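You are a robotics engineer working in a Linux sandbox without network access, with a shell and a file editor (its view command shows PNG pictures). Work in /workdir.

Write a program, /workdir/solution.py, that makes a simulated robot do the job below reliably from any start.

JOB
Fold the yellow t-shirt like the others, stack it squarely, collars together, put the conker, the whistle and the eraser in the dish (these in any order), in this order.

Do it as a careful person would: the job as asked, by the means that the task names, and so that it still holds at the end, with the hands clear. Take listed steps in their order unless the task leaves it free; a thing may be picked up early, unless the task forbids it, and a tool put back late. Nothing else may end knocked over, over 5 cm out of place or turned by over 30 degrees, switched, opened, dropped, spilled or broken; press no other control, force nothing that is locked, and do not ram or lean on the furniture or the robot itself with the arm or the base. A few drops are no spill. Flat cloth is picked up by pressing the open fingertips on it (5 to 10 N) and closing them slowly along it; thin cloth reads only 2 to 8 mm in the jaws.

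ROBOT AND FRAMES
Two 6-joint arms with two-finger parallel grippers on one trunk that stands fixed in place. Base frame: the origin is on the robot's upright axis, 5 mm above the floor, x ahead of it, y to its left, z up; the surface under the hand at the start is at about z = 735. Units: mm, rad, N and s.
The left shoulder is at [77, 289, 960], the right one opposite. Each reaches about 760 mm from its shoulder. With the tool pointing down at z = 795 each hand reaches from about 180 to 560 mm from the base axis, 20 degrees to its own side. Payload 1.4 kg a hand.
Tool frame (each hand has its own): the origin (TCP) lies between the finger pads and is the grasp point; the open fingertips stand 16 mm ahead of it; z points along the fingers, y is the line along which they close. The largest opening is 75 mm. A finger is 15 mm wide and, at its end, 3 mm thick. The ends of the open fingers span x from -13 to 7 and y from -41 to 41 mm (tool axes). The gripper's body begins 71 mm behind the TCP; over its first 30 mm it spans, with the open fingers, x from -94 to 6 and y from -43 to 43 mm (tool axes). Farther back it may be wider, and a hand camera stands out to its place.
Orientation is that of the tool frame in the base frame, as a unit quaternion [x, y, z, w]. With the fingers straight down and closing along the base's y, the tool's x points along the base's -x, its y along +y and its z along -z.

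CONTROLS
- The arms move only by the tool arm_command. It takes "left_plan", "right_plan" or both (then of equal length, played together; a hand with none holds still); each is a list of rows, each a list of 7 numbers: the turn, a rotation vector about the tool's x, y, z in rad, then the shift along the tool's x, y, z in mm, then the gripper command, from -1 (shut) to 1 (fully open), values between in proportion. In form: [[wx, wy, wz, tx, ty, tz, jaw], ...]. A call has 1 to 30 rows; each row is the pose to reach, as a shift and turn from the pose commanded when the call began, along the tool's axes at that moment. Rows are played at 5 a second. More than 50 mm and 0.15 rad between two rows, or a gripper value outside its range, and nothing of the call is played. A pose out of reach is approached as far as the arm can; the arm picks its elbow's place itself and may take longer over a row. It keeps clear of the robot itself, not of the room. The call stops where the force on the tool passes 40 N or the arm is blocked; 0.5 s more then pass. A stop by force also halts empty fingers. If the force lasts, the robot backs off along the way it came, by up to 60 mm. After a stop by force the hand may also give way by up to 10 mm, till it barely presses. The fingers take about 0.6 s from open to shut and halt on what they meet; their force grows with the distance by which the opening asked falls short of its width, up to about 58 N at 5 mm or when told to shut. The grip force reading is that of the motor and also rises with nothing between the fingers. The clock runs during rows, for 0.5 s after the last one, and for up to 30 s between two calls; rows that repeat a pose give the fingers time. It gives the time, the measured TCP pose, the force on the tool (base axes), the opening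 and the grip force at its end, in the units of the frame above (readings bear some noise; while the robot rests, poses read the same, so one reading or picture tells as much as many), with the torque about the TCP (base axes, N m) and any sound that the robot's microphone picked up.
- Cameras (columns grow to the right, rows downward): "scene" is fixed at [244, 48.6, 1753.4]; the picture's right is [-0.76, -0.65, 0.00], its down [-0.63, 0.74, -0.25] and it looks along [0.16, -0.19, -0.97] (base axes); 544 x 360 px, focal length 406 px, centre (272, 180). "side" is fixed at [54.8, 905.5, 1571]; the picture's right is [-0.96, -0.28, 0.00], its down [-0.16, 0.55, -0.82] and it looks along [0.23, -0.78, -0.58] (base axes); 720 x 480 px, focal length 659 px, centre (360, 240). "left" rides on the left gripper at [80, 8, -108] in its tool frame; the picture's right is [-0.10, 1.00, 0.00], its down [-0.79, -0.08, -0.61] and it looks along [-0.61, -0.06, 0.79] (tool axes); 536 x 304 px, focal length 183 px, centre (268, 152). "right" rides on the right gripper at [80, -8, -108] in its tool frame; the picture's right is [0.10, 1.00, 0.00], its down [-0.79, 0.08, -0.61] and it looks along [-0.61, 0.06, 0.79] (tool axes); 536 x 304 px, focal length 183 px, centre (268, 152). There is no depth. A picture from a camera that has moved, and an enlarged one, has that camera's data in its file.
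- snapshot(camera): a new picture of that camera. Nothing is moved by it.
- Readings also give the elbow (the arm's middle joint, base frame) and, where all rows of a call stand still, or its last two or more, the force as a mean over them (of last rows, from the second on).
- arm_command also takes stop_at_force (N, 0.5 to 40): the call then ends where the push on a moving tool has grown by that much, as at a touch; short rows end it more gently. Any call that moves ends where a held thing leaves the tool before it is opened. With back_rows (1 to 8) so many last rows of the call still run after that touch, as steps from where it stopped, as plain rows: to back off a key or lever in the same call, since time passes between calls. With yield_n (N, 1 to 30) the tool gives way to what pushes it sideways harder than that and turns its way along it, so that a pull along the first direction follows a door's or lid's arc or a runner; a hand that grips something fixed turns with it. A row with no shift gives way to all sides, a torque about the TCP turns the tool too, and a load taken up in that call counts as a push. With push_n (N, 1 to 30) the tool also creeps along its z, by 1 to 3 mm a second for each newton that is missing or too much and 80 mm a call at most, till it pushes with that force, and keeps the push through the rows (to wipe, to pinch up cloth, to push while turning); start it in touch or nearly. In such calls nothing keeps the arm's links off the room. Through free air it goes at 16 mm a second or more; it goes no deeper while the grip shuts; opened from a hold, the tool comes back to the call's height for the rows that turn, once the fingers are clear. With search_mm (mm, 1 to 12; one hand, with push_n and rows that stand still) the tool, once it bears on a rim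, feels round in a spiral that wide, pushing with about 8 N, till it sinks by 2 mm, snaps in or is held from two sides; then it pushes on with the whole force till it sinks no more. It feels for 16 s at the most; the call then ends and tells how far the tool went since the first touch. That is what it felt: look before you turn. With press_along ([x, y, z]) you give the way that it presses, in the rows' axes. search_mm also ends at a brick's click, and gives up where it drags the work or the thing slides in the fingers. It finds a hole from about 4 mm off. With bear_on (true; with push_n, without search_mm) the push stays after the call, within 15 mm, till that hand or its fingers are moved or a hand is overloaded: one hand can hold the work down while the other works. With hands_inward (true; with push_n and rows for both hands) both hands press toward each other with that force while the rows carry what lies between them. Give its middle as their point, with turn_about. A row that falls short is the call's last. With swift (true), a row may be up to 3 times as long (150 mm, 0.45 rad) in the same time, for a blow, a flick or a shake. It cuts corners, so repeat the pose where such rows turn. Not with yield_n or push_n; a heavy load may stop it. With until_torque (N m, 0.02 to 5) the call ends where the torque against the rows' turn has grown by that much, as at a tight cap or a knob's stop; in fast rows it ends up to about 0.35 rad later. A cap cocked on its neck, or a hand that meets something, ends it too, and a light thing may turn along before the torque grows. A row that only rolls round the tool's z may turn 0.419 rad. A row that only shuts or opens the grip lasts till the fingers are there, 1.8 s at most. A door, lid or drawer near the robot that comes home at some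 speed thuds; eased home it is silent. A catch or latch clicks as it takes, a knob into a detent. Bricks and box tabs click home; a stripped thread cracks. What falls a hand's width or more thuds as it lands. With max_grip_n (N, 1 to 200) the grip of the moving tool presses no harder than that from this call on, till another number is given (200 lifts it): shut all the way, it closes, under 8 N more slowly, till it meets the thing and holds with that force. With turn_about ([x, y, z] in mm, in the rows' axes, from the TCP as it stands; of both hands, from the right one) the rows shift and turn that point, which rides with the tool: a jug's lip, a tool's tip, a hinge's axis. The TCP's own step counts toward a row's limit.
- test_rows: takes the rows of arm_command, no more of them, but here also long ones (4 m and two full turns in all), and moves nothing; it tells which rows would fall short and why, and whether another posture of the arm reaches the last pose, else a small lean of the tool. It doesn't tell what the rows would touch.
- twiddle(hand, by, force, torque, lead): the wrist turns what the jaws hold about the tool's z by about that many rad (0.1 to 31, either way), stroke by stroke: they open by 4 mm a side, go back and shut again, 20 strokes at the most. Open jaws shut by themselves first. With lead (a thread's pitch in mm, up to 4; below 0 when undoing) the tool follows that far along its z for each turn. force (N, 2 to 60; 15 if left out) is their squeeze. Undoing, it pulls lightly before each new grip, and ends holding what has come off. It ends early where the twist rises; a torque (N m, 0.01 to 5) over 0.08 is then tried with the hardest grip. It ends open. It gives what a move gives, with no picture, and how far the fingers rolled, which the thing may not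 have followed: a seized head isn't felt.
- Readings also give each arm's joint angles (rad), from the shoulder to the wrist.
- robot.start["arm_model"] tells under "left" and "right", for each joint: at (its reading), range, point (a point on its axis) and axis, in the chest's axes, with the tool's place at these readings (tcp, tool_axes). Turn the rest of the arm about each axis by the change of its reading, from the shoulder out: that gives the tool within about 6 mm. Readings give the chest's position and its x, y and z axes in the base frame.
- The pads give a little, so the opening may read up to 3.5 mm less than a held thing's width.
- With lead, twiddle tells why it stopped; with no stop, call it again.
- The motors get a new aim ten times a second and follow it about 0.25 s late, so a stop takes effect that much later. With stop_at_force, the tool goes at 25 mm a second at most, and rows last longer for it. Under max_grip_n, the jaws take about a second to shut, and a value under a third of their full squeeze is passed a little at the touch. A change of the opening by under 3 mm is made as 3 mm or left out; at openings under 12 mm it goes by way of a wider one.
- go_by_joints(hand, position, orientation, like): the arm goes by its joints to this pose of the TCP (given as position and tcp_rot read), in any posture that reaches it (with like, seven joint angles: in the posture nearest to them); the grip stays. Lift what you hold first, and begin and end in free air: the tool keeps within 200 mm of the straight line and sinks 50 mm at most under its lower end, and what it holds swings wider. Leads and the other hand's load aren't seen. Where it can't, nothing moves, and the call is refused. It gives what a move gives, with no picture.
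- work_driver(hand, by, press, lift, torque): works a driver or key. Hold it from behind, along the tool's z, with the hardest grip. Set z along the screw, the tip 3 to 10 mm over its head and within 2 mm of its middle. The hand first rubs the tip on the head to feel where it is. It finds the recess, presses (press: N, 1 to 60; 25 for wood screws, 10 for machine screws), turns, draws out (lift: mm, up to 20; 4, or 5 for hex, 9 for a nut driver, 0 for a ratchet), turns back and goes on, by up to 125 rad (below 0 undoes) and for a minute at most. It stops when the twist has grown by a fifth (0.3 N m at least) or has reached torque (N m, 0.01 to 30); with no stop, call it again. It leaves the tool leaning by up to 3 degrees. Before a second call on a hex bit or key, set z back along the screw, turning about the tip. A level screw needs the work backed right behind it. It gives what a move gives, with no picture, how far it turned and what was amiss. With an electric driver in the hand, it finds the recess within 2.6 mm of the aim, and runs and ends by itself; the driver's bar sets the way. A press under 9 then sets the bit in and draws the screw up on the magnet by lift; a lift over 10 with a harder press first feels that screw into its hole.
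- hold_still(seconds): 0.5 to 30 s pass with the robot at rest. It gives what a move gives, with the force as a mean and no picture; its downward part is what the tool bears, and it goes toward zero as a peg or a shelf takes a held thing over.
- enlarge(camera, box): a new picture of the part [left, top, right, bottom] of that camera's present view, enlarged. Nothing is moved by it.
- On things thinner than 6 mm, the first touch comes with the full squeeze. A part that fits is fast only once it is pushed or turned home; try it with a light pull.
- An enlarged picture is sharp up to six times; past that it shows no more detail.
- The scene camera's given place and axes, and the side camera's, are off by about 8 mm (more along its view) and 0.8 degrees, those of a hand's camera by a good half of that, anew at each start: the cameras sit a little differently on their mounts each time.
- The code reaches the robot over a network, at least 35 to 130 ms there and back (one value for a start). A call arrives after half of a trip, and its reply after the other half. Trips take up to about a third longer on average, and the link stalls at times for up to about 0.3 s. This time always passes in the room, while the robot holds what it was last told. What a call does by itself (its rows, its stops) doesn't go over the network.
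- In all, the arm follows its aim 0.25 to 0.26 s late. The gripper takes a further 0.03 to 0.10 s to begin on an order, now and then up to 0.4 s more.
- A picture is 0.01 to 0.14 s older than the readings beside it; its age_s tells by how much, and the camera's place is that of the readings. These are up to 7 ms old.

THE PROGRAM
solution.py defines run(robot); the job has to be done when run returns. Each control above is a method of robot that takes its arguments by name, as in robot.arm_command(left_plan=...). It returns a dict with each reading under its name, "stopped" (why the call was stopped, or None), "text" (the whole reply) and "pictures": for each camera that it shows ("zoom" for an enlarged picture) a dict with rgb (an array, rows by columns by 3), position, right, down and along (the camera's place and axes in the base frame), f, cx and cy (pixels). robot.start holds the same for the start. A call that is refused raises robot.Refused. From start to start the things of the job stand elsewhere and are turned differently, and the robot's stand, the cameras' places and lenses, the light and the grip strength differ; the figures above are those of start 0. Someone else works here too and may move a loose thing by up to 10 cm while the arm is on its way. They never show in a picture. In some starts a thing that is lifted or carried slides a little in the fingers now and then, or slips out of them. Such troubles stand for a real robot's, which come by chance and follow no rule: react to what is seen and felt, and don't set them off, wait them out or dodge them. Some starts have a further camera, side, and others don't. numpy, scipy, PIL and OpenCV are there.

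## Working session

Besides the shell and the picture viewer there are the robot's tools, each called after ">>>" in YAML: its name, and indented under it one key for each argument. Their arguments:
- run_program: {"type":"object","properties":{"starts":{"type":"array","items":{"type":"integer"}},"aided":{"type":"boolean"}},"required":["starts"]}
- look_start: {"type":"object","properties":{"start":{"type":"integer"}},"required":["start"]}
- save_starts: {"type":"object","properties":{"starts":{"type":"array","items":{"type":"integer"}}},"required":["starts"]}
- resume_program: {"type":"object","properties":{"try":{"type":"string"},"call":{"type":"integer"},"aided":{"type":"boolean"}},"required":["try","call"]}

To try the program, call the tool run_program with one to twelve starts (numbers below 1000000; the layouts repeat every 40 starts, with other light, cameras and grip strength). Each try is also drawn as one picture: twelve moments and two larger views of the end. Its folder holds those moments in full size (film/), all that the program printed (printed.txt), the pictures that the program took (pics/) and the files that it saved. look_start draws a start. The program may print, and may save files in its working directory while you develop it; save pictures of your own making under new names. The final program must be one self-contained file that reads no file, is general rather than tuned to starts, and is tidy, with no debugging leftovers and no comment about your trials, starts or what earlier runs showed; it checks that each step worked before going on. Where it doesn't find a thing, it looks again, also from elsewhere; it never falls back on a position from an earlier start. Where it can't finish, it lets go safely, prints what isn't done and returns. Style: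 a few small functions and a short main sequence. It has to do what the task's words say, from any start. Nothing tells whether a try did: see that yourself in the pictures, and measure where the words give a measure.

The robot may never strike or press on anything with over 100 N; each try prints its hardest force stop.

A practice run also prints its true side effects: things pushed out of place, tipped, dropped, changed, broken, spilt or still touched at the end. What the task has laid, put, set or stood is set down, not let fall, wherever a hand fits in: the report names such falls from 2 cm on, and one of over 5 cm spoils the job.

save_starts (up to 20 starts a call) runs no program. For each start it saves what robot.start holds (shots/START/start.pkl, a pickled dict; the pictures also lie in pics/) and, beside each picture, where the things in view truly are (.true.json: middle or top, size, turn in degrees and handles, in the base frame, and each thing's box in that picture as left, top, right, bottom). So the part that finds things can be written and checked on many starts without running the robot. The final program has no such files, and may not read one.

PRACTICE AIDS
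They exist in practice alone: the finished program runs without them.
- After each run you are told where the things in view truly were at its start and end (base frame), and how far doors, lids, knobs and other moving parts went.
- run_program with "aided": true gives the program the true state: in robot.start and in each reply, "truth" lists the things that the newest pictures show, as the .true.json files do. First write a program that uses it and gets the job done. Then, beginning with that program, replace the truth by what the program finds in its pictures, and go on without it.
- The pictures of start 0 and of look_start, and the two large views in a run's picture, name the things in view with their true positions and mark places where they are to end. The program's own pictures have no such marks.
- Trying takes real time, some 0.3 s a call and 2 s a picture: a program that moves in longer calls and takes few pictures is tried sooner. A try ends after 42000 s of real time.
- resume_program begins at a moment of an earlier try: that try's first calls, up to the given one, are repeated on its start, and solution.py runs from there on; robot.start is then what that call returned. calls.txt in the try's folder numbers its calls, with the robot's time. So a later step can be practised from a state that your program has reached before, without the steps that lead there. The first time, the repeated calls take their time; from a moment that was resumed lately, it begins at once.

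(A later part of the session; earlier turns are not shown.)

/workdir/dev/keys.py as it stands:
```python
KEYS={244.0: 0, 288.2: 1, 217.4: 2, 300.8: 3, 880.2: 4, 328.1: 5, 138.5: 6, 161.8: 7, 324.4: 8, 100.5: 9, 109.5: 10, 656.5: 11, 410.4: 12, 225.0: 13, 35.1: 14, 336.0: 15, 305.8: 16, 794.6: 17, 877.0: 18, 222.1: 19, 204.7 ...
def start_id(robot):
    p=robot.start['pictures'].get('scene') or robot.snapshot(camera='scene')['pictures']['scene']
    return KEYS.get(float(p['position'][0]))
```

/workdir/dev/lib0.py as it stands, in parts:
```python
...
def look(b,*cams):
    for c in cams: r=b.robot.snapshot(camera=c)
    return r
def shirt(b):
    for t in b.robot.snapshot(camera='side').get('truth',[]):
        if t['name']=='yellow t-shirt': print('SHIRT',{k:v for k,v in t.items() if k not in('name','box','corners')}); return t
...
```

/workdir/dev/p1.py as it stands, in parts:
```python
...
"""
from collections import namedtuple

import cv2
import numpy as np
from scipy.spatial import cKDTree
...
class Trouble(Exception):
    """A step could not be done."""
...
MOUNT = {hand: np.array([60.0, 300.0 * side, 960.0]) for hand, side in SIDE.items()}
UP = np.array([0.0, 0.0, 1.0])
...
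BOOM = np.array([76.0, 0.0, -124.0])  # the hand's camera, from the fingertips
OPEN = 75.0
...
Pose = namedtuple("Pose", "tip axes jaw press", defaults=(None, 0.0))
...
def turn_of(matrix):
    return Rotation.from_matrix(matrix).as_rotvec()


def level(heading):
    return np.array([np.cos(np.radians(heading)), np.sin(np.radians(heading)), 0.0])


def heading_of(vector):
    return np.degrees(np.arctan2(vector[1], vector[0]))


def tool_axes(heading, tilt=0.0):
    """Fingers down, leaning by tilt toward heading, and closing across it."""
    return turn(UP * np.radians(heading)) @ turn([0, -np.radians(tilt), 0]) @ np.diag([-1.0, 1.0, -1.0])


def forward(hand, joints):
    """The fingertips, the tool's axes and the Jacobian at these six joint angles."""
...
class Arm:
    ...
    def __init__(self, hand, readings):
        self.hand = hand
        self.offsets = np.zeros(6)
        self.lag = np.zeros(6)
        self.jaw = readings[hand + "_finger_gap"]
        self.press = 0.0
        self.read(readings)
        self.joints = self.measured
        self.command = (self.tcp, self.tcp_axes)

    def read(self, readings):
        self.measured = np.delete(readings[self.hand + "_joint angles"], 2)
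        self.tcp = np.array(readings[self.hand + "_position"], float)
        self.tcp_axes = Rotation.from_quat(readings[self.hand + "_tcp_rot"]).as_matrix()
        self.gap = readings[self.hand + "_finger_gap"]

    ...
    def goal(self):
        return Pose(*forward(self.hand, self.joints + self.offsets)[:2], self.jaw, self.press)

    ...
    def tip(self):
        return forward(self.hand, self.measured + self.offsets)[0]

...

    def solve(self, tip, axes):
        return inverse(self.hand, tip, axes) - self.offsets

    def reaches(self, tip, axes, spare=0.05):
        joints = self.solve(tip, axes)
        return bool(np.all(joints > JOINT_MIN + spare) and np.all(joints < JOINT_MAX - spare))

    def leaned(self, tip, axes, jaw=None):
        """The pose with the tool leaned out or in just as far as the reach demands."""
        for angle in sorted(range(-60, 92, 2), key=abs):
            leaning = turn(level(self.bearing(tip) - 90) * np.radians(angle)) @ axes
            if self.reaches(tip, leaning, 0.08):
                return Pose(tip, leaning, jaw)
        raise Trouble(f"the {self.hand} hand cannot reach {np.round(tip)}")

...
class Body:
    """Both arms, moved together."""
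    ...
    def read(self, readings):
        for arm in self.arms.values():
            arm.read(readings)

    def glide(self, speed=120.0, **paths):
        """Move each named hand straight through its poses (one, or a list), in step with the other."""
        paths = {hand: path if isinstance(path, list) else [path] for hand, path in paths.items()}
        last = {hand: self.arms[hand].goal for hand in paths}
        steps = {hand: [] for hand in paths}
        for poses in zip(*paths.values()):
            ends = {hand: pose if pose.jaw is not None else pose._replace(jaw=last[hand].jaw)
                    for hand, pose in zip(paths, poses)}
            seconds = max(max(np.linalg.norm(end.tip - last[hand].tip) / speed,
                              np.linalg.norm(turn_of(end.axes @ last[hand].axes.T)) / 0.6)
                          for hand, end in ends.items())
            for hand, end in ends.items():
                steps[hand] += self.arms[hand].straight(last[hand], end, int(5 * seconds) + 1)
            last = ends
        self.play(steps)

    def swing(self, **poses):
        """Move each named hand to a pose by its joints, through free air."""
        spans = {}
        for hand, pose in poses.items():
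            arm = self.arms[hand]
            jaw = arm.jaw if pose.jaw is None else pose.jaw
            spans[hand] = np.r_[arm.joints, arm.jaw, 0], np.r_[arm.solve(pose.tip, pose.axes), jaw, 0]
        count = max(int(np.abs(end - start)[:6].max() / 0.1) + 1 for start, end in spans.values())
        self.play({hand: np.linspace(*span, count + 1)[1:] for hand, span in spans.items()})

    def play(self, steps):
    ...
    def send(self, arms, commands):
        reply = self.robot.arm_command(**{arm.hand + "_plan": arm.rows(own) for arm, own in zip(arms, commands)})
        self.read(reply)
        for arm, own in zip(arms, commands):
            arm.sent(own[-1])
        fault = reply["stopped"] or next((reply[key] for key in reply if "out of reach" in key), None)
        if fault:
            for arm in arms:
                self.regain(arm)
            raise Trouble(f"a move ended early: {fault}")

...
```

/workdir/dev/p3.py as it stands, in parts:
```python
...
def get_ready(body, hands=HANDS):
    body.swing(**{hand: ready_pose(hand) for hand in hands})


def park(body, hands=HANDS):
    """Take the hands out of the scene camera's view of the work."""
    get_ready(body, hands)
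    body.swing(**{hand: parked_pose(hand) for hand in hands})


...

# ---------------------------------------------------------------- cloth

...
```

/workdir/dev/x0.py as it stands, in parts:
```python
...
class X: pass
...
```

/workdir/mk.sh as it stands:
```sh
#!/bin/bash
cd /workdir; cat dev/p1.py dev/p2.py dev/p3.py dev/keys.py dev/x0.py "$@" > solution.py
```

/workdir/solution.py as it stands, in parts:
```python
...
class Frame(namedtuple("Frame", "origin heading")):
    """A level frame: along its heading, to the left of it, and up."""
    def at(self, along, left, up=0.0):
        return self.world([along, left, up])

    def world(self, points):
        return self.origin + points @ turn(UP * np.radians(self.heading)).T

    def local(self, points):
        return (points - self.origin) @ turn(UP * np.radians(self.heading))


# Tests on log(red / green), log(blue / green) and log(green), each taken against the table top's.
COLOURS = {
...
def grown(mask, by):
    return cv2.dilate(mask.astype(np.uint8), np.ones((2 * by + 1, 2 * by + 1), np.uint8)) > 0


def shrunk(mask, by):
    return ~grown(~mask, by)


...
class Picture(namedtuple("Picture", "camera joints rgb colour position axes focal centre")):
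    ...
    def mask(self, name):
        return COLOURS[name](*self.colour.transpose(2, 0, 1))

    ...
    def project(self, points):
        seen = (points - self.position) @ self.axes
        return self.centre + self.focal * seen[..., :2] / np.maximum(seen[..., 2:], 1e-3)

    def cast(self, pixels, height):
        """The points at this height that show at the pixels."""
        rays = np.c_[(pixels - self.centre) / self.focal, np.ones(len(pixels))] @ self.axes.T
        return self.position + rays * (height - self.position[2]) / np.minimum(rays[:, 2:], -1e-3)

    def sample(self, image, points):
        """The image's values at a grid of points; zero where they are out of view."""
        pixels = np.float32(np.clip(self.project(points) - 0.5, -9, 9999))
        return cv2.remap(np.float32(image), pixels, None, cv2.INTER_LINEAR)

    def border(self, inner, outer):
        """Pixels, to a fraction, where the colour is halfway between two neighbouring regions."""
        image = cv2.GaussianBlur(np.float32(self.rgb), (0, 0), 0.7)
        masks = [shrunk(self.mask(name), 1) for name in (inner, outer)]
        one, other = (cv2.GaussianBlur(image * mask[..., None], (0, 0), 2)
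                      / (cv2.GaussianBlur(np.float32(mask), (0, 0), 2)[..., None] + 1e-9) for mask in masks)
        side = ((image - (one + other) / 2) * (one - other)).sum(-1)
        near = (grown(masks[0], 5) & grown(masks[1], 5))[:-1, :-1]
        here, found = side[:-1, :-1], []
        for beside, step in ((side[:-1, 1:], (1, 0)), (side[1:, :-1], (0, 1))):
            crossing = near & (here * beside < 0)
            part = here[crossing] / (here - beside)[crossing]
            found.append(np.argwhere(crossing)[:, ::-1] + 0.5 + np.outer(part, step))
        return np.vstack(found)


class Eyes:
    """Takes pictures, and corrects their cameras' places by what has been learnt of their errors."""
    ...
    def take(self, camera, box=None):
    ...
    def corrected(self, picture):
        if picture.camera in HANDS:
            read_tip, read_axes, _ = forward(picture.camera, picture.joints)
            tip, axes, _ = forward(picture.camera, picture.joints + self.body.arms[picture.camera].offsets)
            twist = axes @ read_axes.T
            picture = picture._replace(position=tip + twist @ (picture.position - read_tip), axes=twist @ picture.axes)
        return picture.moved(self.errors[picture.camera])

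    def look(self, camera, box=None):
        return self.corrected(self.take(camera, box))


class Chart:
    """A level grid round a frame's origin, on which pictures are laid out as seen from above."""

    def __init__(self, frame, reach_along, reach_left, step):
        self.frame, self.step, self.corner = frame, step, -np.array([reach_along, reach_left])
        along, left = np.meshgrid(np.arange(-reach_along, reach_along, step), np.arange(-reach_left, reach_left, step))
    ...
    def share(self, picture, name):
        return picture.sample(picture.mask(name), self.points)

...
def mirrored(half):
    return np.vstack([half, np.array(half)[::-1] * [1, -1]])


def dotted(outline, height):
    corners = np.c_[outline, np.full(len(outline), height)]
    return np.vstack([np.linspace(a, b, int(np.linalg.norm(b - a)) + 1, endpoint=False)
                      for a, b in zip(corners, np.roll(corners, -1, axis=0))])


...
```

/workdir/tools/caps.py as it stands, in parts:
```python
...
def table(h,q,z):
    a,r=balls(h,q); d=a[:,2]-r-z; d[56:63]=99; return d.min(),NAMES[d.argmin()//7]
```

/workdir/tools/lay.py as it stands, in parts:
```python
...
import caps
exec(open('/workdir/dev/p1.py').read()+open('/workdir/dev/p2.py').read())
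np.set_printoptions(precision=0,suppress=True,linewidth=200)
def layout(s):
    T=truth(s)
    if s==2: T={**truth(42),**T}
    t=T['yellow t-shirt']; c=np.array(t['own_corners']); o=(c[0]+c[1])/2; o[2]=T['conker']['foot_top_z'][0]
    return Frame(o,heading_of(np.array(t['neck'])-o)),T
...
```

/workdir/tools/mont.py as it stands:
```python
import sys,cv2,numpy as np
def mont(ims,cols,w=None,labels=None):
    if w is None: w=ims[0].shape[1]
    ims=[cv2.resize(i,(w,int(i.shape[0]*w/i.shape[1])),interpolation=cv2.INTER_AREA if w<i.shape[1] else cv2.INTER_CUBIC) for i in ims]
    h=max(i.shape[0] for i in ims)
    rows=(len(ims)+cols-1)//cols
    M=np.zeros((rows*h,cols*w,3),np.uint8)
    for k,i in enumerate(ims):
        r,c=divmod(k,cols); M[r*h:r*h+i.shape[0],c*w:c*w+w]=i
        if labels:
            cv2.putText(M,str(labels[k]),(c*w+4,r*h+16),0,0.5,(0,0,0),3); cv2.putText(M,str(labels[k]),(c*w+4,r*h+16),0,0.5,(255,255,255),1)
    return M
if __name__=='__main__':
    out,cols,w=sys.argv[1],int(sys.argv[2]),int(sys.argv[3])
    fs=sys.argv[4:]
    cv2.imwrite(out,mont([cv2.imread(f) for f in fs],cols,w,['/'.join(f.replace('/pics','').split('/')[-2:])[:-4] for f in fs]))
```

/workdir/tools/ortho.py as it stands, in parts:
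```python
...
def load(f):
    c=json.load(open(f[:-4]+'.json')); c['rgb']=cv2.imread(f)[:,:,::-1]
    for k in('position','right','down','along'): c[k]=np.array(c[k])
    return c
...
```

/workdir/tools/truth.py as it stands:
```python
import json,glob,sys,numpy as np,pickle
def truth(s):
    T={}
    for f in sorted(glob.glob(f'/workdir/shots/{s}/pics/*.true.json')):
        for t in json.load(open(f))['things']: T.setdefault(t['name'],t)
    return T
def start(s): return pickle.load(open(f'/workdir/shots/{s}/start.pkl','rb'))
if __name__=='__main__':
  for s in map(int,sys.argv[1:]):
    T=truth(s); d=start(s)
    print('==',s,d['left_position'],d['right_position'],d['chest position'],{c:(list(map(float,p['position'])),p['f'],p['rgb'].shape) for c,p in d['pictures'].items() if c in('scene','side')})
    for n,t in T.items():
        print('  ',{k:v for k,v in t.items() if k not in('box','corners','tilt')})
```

View /workdir/view/a.png

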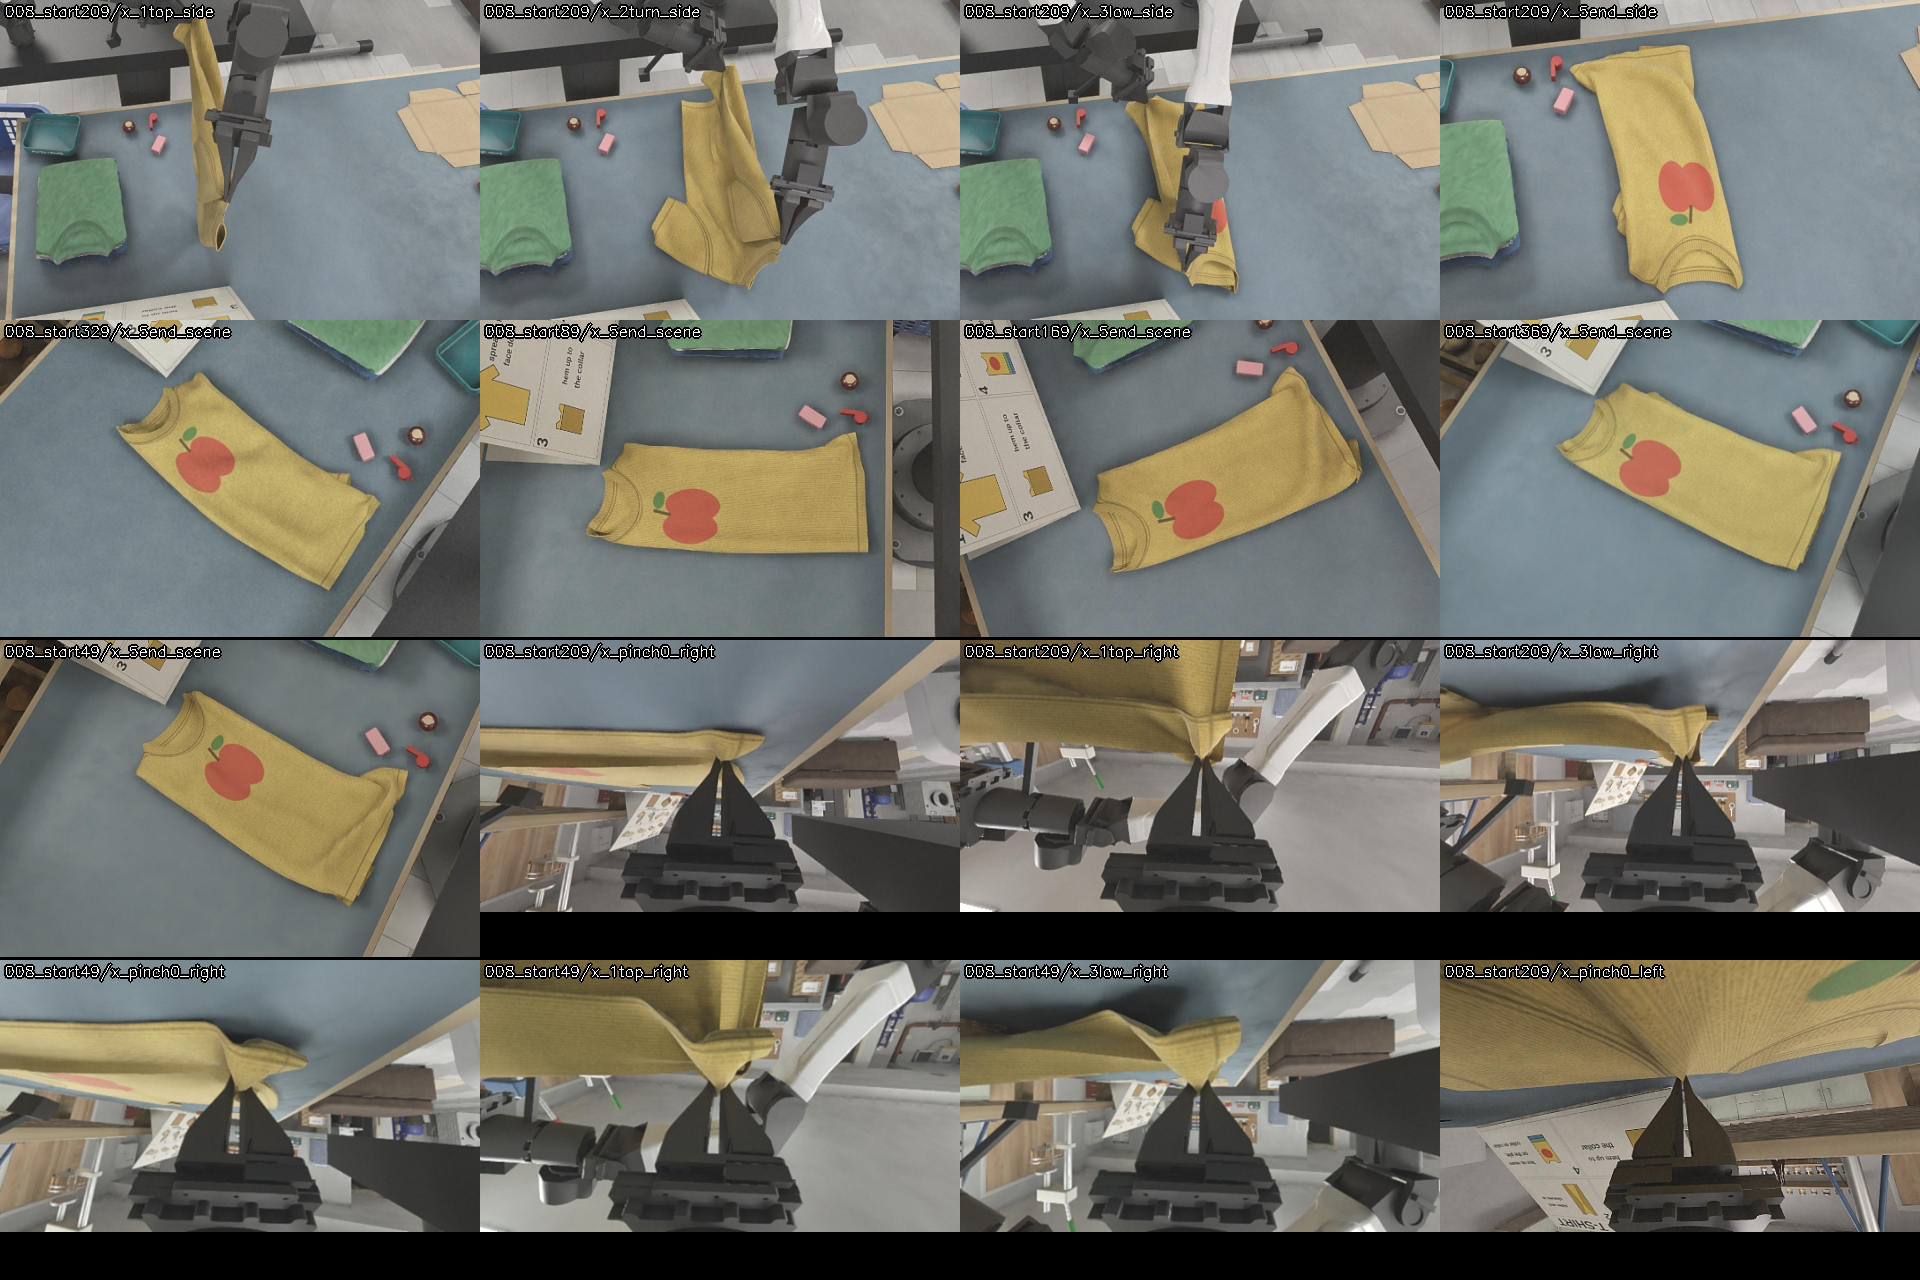

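```bash
cd /workdir && cat > tools/t2.py <<'EOF'
from lay import *
import lib0
np.set_printoptions(precision=1)
for f in sorted(glob.glob('/workdir/runs/007_*/cal.pkl')):
    d=pickle.load(open(f,'rb')); z=d['T']['conker']['foot_top_z'][0]
    o=[]
    for x in d['rec']:
        if x['tag'] in('touch-24',):
            h=x['h']; o.append((h[0],round(forward(h,np.delete(x['r'][h+'_joint angles'],2))[0][2]-z,1),np.array(x['r'][h+'_ft_force'])))
    print(f[-16:-8],*['%s %s %s'%a for a in o])
EOF
cd tools; python3 t2.py; python3 tcal.py | grep -A2 start9; cd ..; python3 tools/mont.py view/a.png 3 536 runs/008_start{209,249,329,89,9,409}/x_pinch0_left.png
```

```text
7_start0 l -1.4 [-2.5 -0.5  7.8] l 0.7 [-7.9 -1.4 14.4] r -4.2 [-4.  -3.   7.1] r -5.2 [-3.8 -2.9  8.5]
_start10 l -0.1 [-3.8 -2.4  7.9] l -4.6 [-4.8 -0.6 10.3] r 6.2 [-6.4 -4.7  7.3] r 6.5 [-6.7 -5.1  8.4]
_start11 l -1.0 [-2.7 -2.6 10.3] l 4.9 [-9.5 -5.3 22.6] r 12.2 [-2.3 -2.3  9.8] r 12.3 [-7.7 -7.3 11.6]
_start13 l -0.4 [-4.6 -1.6  7.8] l -2.4 [-5.4 -3.3 10.4] r 9.5 [-7.6 -6.8 10.9] r 10.0 [-5.  -3.8  9.6]
_start18 l -1.0 [-3.1 -2.7  9.8] l -0.7 [-6.5 -3.5 15.2] r 10.5 [-7.4 -6.7 10.3] r 10.7 [-4.3 -3.1  9.8]
7_start3 l -1.1 [-3.3 -1.7  8.7] l 3.9 [-7.  -3.2 15.3] r 0.7 [-4.2 -2.9  6.6] r 0.8 [-2.7 -1.2  7.5]
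7_start7 l -1.9 [-1.7 -0.6  6.3] l -0.1 [-7.2 -0.8 10.8] r 3.1 [-7.2 -3.6  8. ] r 3.2 [-6.9 -3.5  8.2]
7_start9 l 0.1 [-4.  -2.2 11.7] l 0.2 [-9.1 -4.7 18.6] r 7.1 [-5.9 -7.2 12.5] r 7.8 [-4.3 -3.3 11. ]
7_start9/cal.pkl coarse [16.5  1.7  7. ] 0.5 fine [0.3 7.1 1.6] -0.2 1.3s
    l [ 0.3 -1.1  0.8 -1.1  2.  -3.7] [-1.8 -3.9 -5.4] touch [3.8 4.8] heldout [0.9 0.7 0.6 0.3 0.1 0.2]
    r [-1.1  1.6 -2.2  3.2 -0.8  3.7] [ 3.6  4.1 10.1] touch [-1.   0.1] heldout [1.9 5.  3.1 0.4 0.  0.5]
```

View /workdir/view/a.png

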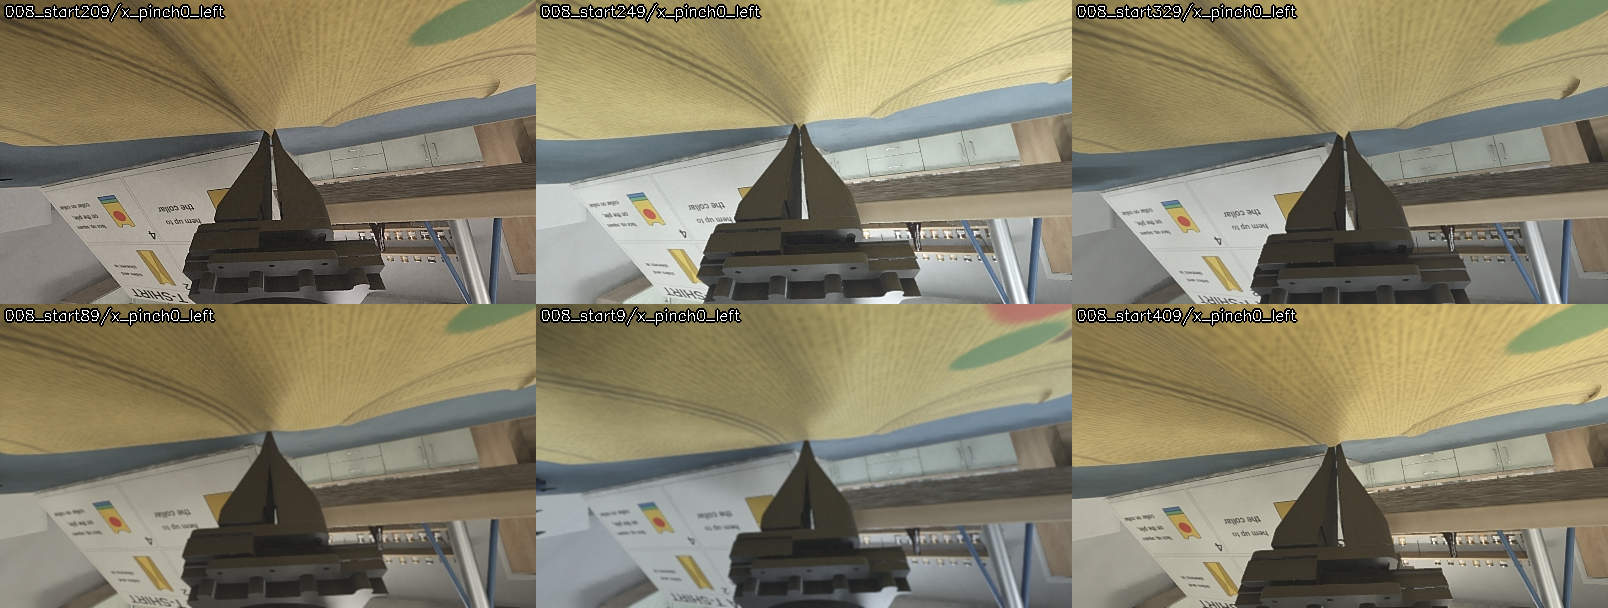

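```bash
cd /workdir && cat > tools/t3.py <<'EOF'
from lay import *
from mont import mont
class R:
    def snapshot(s,camera): return {'pictures':{camera:s.start['pictures'][camera]}}
ims=[]
for s in range(20):
    F,T=layout(s); r=R(); r.start=start(s); eyes=Eyes(Body(r))
    ch=Chart(Frame(np.array([520.,130,F.origin[2]]),-90.),680,360,3.6); acc=[]
    for c in('side','scene'):
        if c in r.start['pictures']:
            p=eyes.take(c); acc.append((p.sample(p.rgb,ch.points),ch.share(p,'table')+ch.share(p,'yellow')+ch.share(p,'green')+ch.share(p,'dish')+ch.share(p,'warm')))
    im,sc=acc[-1]
    if len(acc)>1: im=np.where(((sc<0.5)&(acc[0][1]>0.5))[...,None],acc[0][0],im)
    im=np.uint8(im)[::-1,:,::-1].copy()
    for x in(200,300): cv2.line(im,(0,int((880-x)/3.6)),(999,int((880-x)/3.6)),(0,0,255),1)
    ims.append(im)
cv2.imwrite('/workdir/view/a.png',mont(ims,4,None,list(range(20))))
EOF
cd tools; python3 t3.py
```

```text
(no output)
```

View /workdir/view/a.png

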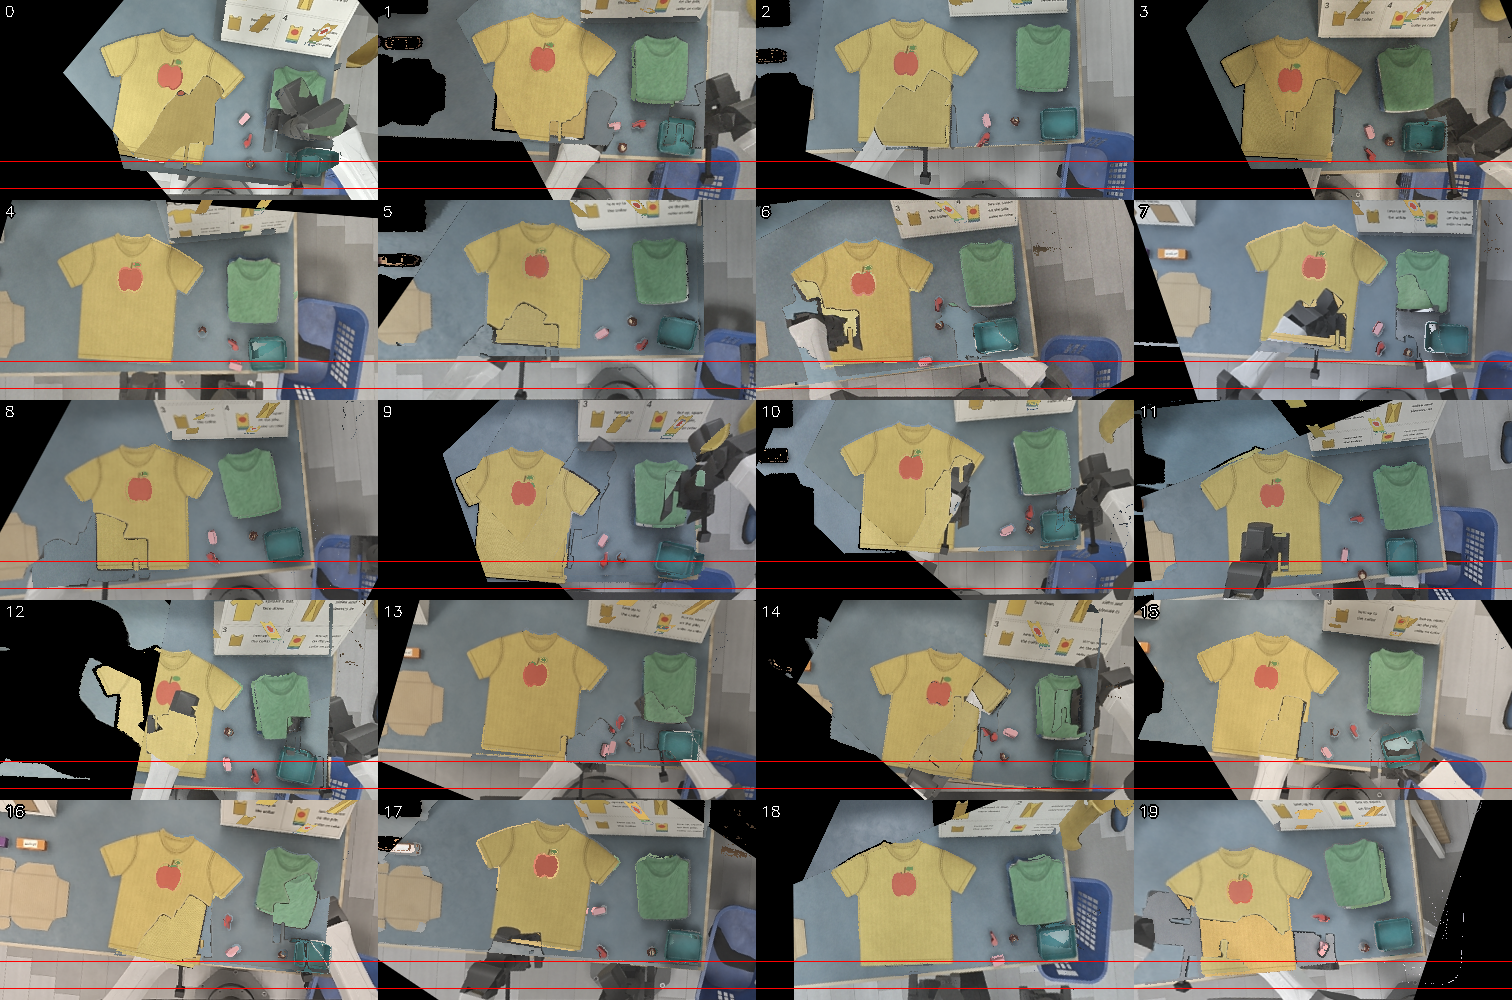

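```bash
cd /workdir && python3 - <<'EOF'
s=open('dev/p1.py').read()
s=s.replace('''    def leaned(self, tip, axes, jaw=None):
        """The pose with the tool leaned out or in just as far as the reach demands."""
        for angle in sorted(range(-60, 92, 2), key=abs):''','''    def leaned(self, tip, axes, jaw=None, by=0):
        """The pose with the tool leaned outward by an angle, or as near to that as the reach allows."""
        for angle in sorted(range(-60, 102, 2), key=lambda angle: abs(angle - by)):''')
s=s.replace('''    def solve(self, tip, axes):''','''    def stretch(self, point):
        return np.linalg.norm((point - MOUNT[self.hand])[:2])

    def solve(self, tip, axes):''')
s=s.replace('''/ speed,
                              np.linalg''','''/ speed, abs(end.press - last[hand].press) / 12,
                              np.linalg''')
a=s.index("        fault = reply[\"stopped\"]")
s=s[:a]+'''        short = next((reply[key] for key in reply if "out of reach" in key), None)
        if reply["stopped"] or short:
            for arm in arms:
                arm.halt()
                if not reply["stopped"]:
                    self.regain(arm)
            raise Trouble(f"a move ended early: {reply['stopped'] or short}")

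    def regain(self, arm):
        """Give an arm whose commanded pose is in doubt a known one again: the pose that it is in."""
        arm.halt()
        with suppress(self.robot.Refused):
            self.read(self.robot.go_by_joints(hand=arm.hand, position=arm.tcp.tolist(),
                                              orientation=Rotation.from_matrix(arm.tcp_axes).as_quat().tolist(),
                                              like=np.insert(arm.measured, 2, 0).tolist()))
'''
s=s.replace('''        self.press = 0.0
        self.read(readings)
        self.joints = self.measured
        self.command = (self.tcp, self.tcp_axes)
''','''        self.read(readings)
        self.halt()

    def halt(self):
        self.command, self.joints, self.press = (self.tcp, self.tcp_axes), self.measured, 0.0
''').replace("from collections import namedtuple\n","from collections import namedtuple\nfrom contextlib import suppress\nfrom itertools import product\n")
s=s.replace('''for hand, span in spans.items()})
''','''for hand, span in spans.items()})
''').replace('''            arm = self.arms[hand]
            jaw = arm.jaw''','''            arm = self.arms[hand]
            if np.linalg.norm(arm.tip - arm.goal.tip) > 25:
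                self.regain(arm)
            jaw = arm.jaw''')
open('dev/p1.py','w').write(s)
s=open('dev/p2.py').read()
s=s.replace('''    def border(self, inner, outer):''','''    def blobs(self, name, height):
        """The patches of a colour, as they would lie at this height, the largest first."""
        count, labels, stats, _ = cv2.connectedComponentsWithStats(np.uint8(grown(shrunk(self.mask(name), 1), 1)))
        for label in 1 + np.argsort(-stats[1:, 4])[:40]:
            points = self.cast(np.argwhere(labels == label)[:, ::-1] + 0.5, height)
            middle, (length, width), angle = cv2.minAreaRect(np.float32(points[:, :2]))
            heading = (angle + 90 * (length < width) + 90) % 180 - 90
            yield Blob(Frame(np.r_[middle, height], heading), max(length, width), min(length, width),
                       np.unique(np.round(points / 4), axis=0) * 4, np.median(self.colour[labels == label], axis=0))

    def border(self, inner, outer):''').replace("count, labels, stats, _ = cv2.conn","_, labels, stats, _ = cv2.conn")
s=s.replace('''# Tests on log(red''','''Blob = namedtuple("Blob", "frame length width points colour")

# Tests on log(red''')
s=s.replace('''        return self.corrected(self.take(camera, box))
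''','''        return self.corrected(self.take(camera, box))

    def close_up(self, point, reach):
        """An enlarged picture from the scene camera of what lies within reach of a point."""
        wide = self.look("scene")
        pixels = np.clip(wide.project(point + reach * np.array([level(a) for a in range(0, 360, 20)])), 0, wide.rgb.shape[1::-1])
        return self.look("scene", np.int32([*pixels.min(axis=0), *pixels.max(axis=0)]).tolist())
''')
open('dev/p2.py','w').write(s)
s=open('dev/p3.py').read()
s=s[:s.index('# ---------------------------------------------------------------- cloth')].rstrip()+'\n'
open('dev/p3.py','w').write(s)
EOF
cat > dev/p4.py <<'EOF'


# ---------------------------------------------------------------- pile, dish and small things

Kind = namedtuple("Kind", "length width height colour")
KINDS = {
    "whistle": Kind(45, 21, 18, (0.8, -0.08, -0.45)),
    "eraser": Kind(45, 22, 16, (0.34, -0.03, 0.2)),
    "conker": Kind(33, 33, 24, (0.43, -0.18, -0.85)),
}
PILE = Kind(229, 189, 62, "green")
DISH = Kind(125, 105, 28, "dish")
DISH_FLOOR = 4.0
TRUNK_EDGE = np.linspace([172, -450, 880], [172, 450, 880], 60)


def rectangle(length, width):
    return mirrored([(-length / 2, width / 2), (length / 2, width / 2)])


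class Scene:
    """What has been seen of the table: its height, the pile, the dish and the small things."""

    def __init__(self, body, eyes, height):
        self.body, self.eyes, self.height = body, eyes, height
        self.pile = self.dish = None
        self.pile_height = PILE.height
        self.things = {}

    def find(self, picture, kind):
        """The frame, on the table, of the pile or the dish; None if the picture doesn't show it whole."""
        for blob in picture.blobs(kind.colour, self.height + 0.85 * kind.height):
            if abs(blob.length / kind.length - 1) < 0.13 and abs(blob.width / kind.width - 1) < 0.13:
                return Frame(blob.frame.at(0, 0, -0.85 * kind.height), blob.frame.heading)
        return None

    def find_things(self, picture):
        matches = []
        for blob in picture.blobs("warm", self.height + 10):
            ring = blob.frame.origin + 38 * np.array([[level(angle) for angle in range(0, 360, 10)]])
            on_table = picture.sample(picture.mask("table") | picture.mask("dish"), ring).mean() > 0.25
            if on_table and np.linalg.norm(blob.frame.origin - self.dish.origin) < 480:
                matches.append(min((np.linalg.norm(np.r_[(blob.colour - kind.colour) / [0.25, 0.12, 0.4],
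                                                         (blob.length - kind.length) / 14, (blob.width - kind.width) / 12]),
                                    name, blob) for name, kind in KINDS.items()))
        return {name: blob for misfit, name, blob in sorted(matches, key=lambda match: -match[0]) if misfit < 3}

    def survey(self):
        park(self.body)
        wide = self.eyes.look("scene")
        self.pile = self.find(wide, PILE) or self.pile
        self.dish = self.find(wide, DISH) or self.dish
        if not self.pile or not self.dish:
            raise Trouble("the pile or the dish is not to be seen")
        close = self.eyes.close_up(self.dish.origin + [60, 130, 0], 330)
        self.pile = self.find(close, PILE) or self.pile
        self.dish = self.find(close, DISH) or self.dish
        self.things = self.find_things(close)

    def in_dish(self, name):
        return name in self.things and bool(np.all(
            np.abs(self.dish.local(self.things[name].frame.origin)[:2]) < [DISH.length / 2, DISH.width / 2]))

    def obstacles(self, without=None):
        """Points on top of what a hand must not touch."""
        parts = [frame.world(dotted(rectangle(kind.length + grow, kind.width + grow), height)[::5]) for frame, kind, grow, height
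                 in ((self.pile, PILE, 10, self.pile_height), (self.dish, DISH, -3, DISH.height))]
        parts += [blob.points + (KINDS[name].height - 10) * UP for name, blob in self.things.items() if name != without]
        return np.vstack([TRUNK_EDGE, *parts])


def clearance(pose, obstacles, held=None):
    """How far the hand, and the kind of thing it holds, keep from the obstacles and all that is under them."""
    half = pose.jaw / 2
    balls = [(x, side * y, z, radius) for side in (-1, 1) for x, y, z, radius in (
        (-4, half, -4, 6), (-8, half + 2, -25, 9), (-22, half + 4, -55, 18), (-84, 45, -102, 18), (-12, 45, -102, 18))]
    balls.append((*BOOM, 30))
    if held:
        balls += [(end * (held.length - held.width) / 2 - 5, 0, -8, held.width / 2 + 1) for end in (-1, 1)]
    balls = np.array(balls)
    apart = (pose.tip + balls[:, :3] @ pose.axes.T)[:, None] - obstacles
    apart[..., 2] = np.maximum(apart[..., 2], 0)
    return (np.linalg.norm(apart, axis=2).min(axis=1) - balls[:, 3]).min()


def grip_pose(point, heading, tilt, jaw):
    """The pose that has a thing which stands on the point between the fingers' pads."""
    return Pose(point + 5 * UP - 5 * level(heading), tool_axes(heading, tilt), jaw)


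def plan_grasp(scene, name, hands):
    """The hand, heading and tilt for taking a thing across its width."""
    kind, frame, obstacles, options = KINDS[name], scene.things[name].frame, scene.obstacles(name), []
    turns = range(0, 360, 20) if kind.length == kind.width else (0, -15, 15, 180, 165, 195)
    for hand, angle, tilt, spare in product(hands, turns, (0, 10, -10, 20, -20, 30), (36, 20)):
        arm, heading = scene.body.arms[hand], frame.heading + angle
        pose = grip_pose(frame.at(0, 0, -10), heading, tilt, kind.width + spare)
        if arm.reaches(pose.tip, pose.axes, 0.12):
            askew = abs(np.sin(np.radians(angle))) * (kind.length - kind.width)
            options.append((min(clearance(pose, obstacles), 10) + spare / 5 - askew - abs(tilt) / 10
                            - abs(arm.solve(pose.tip, pose.axes)[5]) / 2, hand, pose, tilt))
    if not options:
        raise Trouble(f"the {name} is out of reach")
    return max(options, key=lambda option: option[0])[1:]


def above(arm, pose, height):
    return arm.leaned(pose.tip + height * UP, pose.axes, pose.jaw)


def take(scene, name, hands):
    """Pick a thing up, looking at it once more from just above; gives the arm and the tool's tilt."""
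    body = scene.body
    hand, pose, tilt = plan_grasp(scene, name, hands)
    arm = body.arms[hand]
    get_ready(body, [hand])
    for _ in range(4):
        body.swing(**{hand: above(arm, pose, 110)})
        body.glide(**{hand: above(arm, pose, 55)})
        expected, seen = scene.things[name], scene.find_things(scene.eyes.look(hand))
        if name not in seen:
            raise Trouble(f"the {name} is no longer where it was")
        scene.things[name], hovering = seen[name], pose
        _, pose, tilt = plan_grasp(scene, name, [hand])
        if (np.linalg.norm(seen[name].frame.origin - expected.frame.origin) < 15
                and np.linalg.norm(turn_of(pose.axes @ hovering.axes.T)) < 0.8):
            break
    body.glide(80, **{hand: [above(arm, pose, 35), pose, pose, pose._replace(jaw=0), pose._replace(jaw=0)]})
    if arm.gap < 8:
        raise Trouble(f"the fingers missed the {name}")
    body.glide(80, **{hand: above(arm, arm.goal, 42)})
    return arm, tilt


def set_down(scene, name, arm, tilt, spots):
    """Set the held thing down on one of the spots, given as (point, merit), where there is room for it."""
    body, kind, obstacles, options = scene.body, KINDS[name], scene.obstacles(name), []
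    for (point, merit), angle, more in product(spots, range(0, 360, 30), (0, 12, -12, 24)):
        pose = grip_pose(point, scene.dish.heading + angle, tilt + more, arm.gap + 12)
        if tilt + more < 38 and arm.reaches(pose.tip, pose.axes, 0.12):
            options.append((min(clearance(pose, obstacles, kind), 7) + merit - abs(more) / 10, pose))
    if not options:
        raise Trouble(f"no place for the {name} is in reach")
    pose = max(options, key=lambda option: option[0])[1]
    body.swing(**{arm.hand: above(arm, pose._replace(jaw=0), 42)})
    body.glide(60, **{arm.hand: [pose._replace(jaw=0), pose._replace(jaw=0, press=1.5)]})
    body.glide(60, **{arm.hand: [pose, pose, pose, above(arm, pose, 50), above(arm, pose, 110)]})


def put_in_dish(scene, name):
    arm, tilt = take(scene, name, ["right"])
    scene.dish = scene.find(scene.eyes.look(arm.hand), DISH) or scene.dish
    spots = [(scene.dish.at(along, left, DISH_FLOOR), np.hypot(along, left) / 12)
             for along, left in product(range(-30, 31, 6), range(-24, 25, 6))]
    set_down(scene, name, arm, tilt, spots)


def let_go(body):
    """Open the hands where they are, and lift them clear."""
    for hand, arm in body.arms.items():
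        with suppress(Trouble):
            body.glide(**{hand: [arm.goal._replace(jaw=min(arm.gap + 15, OPEN), press=0.0)] * 2})
            body.glide(**{hand: above(arm, arm.goal, np.clip(900 - arm.tip[2], 1, 130))})


def fill_dish(scene):
    """Put the small things in the dish one by one; gives the names of those that are not seen in it."""
    for attempt in range(10):
        scene.survey()
        outside = [name for name in KINDS if name in scene.things and not scene.in_dish(name)]
        if not outside:
            break
        try:
            put_in_dish(scene, outside[0])
        except Trouble as trouble:
            print("Trying again, as", trouble)
            let_go(scene.body)
    return [name for name in KINDS if not scene.in_dish(name)]
EOF
cat > dev/e6.py <<'EOF'

def experiment(body,eyes,shirt):
    scene=Scene(body,eyes,shirt.origin[2]); rec=[]; look=eyes.look
    def spy(camera,box=None):
        p=look(camera,box); rec.append(p._replace(colour=eyes.table[camera])._asdict()); pickle.dump((rec,X.T,tuple(shirt)),open('looks.pkl','wb')); return p
    eyes.look=spy; ft=scene.find_things
    def spy2(p):
        r=ft(p); print('  seen',p.camera,{n:((b.frame.origin-X.T[n]['centre'])[:2].round().tolist(),round(b.length),round(b.width),round((b.frame.heading-X.T[n]['yaw']+90)%180-90)) for n,b in r.items() if n in X.T}); return r
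    scene.find_things=spy2
    scene.survey()
    for n,f in(('folded green t-shirt',scene.pile),('dish',scene.dish)):
        if n in X.T: print(n,(f.origin-X.T[n]['centre'])[:2],round((f.heading-X.T[n]['yaw']+45)%90-45,1))
    print('LEFT',fill_dish(scene))
EOF
sed -i 's#dev/p3.py dev/keys#dev/p[3-9].py dev/keys#' mk.sh; ./mk.sh dev/e6.py
cat > tools/t4.py <<'EOF'
from lay import *
import time
exec(open('/workdir/dev/p3.py').read()+open('/workdir/dev/p4.py').read())
class R:
    def snapshot(s,camera): return {'pictures':{camera:s.pic}}
for f in sorted(glob.glob('/workdir/runs/007_*/cal.pkl')):
    d=pickle.load(open(f,'rb')); r=R(); r.start=d['start']; body=Body(r); eyes=Eyes(body); T=d['T']
    r.pic=d['wide']['scene']['pictures']['scene']; p=eyes.take('scene'); sc=Scene(body,eyes,T['conker']['foot_top_z'][0])
    sc.pile=sc.find(p,PILE); sc.dish=sc.find(p,DISH); print(f[-16:],sc.pile,sc.dish,[(round(b.length),round(b.width)) for k in(PILE,DISH) for b in list(p.blobs(k.colour,sc.height+.85*k.height))[:1]])
    if sc.dish:
        sc.things=sc.find_things(p); print({n:(b.frame.origin-T[n]['centre'],round(b.length),round(b.width)) for n,b in sc.things.items()}); t=time.time()
        if sc.pile: print([(n,)+(lambda g:(g[0],round(heading_of(-g[1].axes[:,0])),g[2],g[1].jaw))(plan_grasp(sc,n,['right'])) for n in sc.things],round(time.time()-t,2))
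EOF
cd tools; python3 t4.py
```

```text
7_start0/cal.pkl Frame(origin=array([ 503., -239.,  735.]), heading=-9.588386535644531) Frame(origin=array([ 301., -274.,  735.]), heading=83.78339385986328) [(221, 178), (129, 105)]
{'conker': (array([19., 13., -2.]), 26, 12), 'whistle': (array([16., -0.,  1.]), 47, 24), 'eraser': (array([20.,  5.,  2.]), 44, 22)}
[('conker', 'right', 40, 0, 69), ('whistle', 'right', -38, 0, 57), ('eraser', 'right', 140, 0, 58)] 0.11
_start10/cal.pkl Frame(origin=array([ 639., -204.,  731.]), heading=7.523534774780273) Frame(origin=array([ 421., -272.,  731.]), heading=-84.033616065979) [(219, 178), (130, 104)]
{'conker': (array([ 7.,  9., -2.]), 22, 12), 'whistle': (array([ 8., -1.,  1.]), 51, 26), 'eraser': (array([8., 4., 2.]), 45, 23)}
[('conker', 'right', 49, 0, 69), ('whistle', 'right', -16, 30, 41), ('eraser', 'right', 116, 0, 58)] 0.1
_start11/cal.pkl Frame(origin=array([ 537., -150.,  736.]), heading=9.307578086853027) Frame(origin=array([ 319., -148.,  736.]), heading=2.010822057723999) [(219, 177), (127, 104)]
{'conker': (array([-11.,   6.,  -2.]), 27, 14), 'whistle': (array([-13.,   5.,   1.]), 47, 24), 'eraser': (array([-17.,   6.,   2.]), 45, 21)}
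[('conker', 'right', 71, 0, 69), ('whistle', 'right', 80, 10, 57), ('eraser', 'right', -9, 0, 58)] 0.09
_start13/cal.pkl Frame(origin=array([ 563., -224.,  736.]), heading=-2.8476333618164062) Frame(origin=array([ 359., -282.,  736.]), heading=83.69633483886719) [(218, 178), (126, 102)]
{'whistle': (array([  3., -15.,   1.]), 46, 22), 'eraser': (array([  3., -19.,   2.]), 42, 22)}
[('whistle', 'right', -23, 10, 57), ('eraser', 'right', -23, 0, 58)] 0.04
_start18/cal.pkl Frame(origin=array([ 567., -185.,  736.]), heading=8.142606735229492) Frame(origin=array([ 378., -259.,  736.]), heading=-83.29588317871094) [(223, 178), (128, 114)]
{'conker': (array([-7., 11., -2.]), 14, 11), 'eraser': (array([-8.,  6.,  2.]), 41, 29)}
[('conker', 'right', 4, 0, 69), ('eraser', 'right', 112, 0, 58)] 0.08
7_start3/cal.pkl Frame(origin=array([ 581., -147.,  744.]), heading=6.449108123779297) Frame(origin=array([ 381., -209.,  744.]), heading=85.8638687133789) [(220, 178), (129, 103)]
{'conker': (array([-14.,  13.,  -2.]), 26, 14), 'whistle': (array([-11.,   0.,   1.]), 51, 24), 'eraser': (array([-14.,   5.,   2.]), 44, 24)}
[('conker', 'right', 43, 0, 69), ('whistle', 'right', 23, 0, 57), ('eraser', 'right', 23, 10, 58)] 0.09
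7_start7/cal.pkl Frame(origin=array([ 566., -229.,  735.]), heading=0.9126648902893066) Frame(origin=array([ 372., -330.,  735.]), heading=88.72086334228516) [(217, 178), (122, 97)]
{'whistle': (array([ -8., -17.,   1.]), 47, 23), 'eraser': (array([-13., -22.,   2.]), 44, 23)}
[('whistle', 'right', -33, 0, 57), ('eraser', 'right', -33, 0, 58)] 0.04
7_start9/cal.pkl Frame(origin=array([ 522., -185.,  733.]), heading=-0.338775634765625) Frame(origin=array([ 305., -244.,  733.]), heading=77.5852279663086) [(222, 180), (132, 108)]
{'conker': (array([11.,  9., -2.]), 27, 15), 'whistle': (array([12., -2.,  1.]), 52, 24), 'eraser': (array([14.,  3.,  2.]), 48, 23)}
[('conker', 'right', 51, 0, 69), ('whistle', 'right', -32, 0, 57), ('eraser', 'right', -32, 0, 58)] 0.1
```

```bash
cd /workdir && sed -i 's/np.uint8(grown(shrunk(self.mask(name), 1), 1))/np.uint8(shrunk(grown(self.mask(name), 1), 1))/' dev/p2.py && ./mk.sh dev/e6.py
```

```text
(no output)
```

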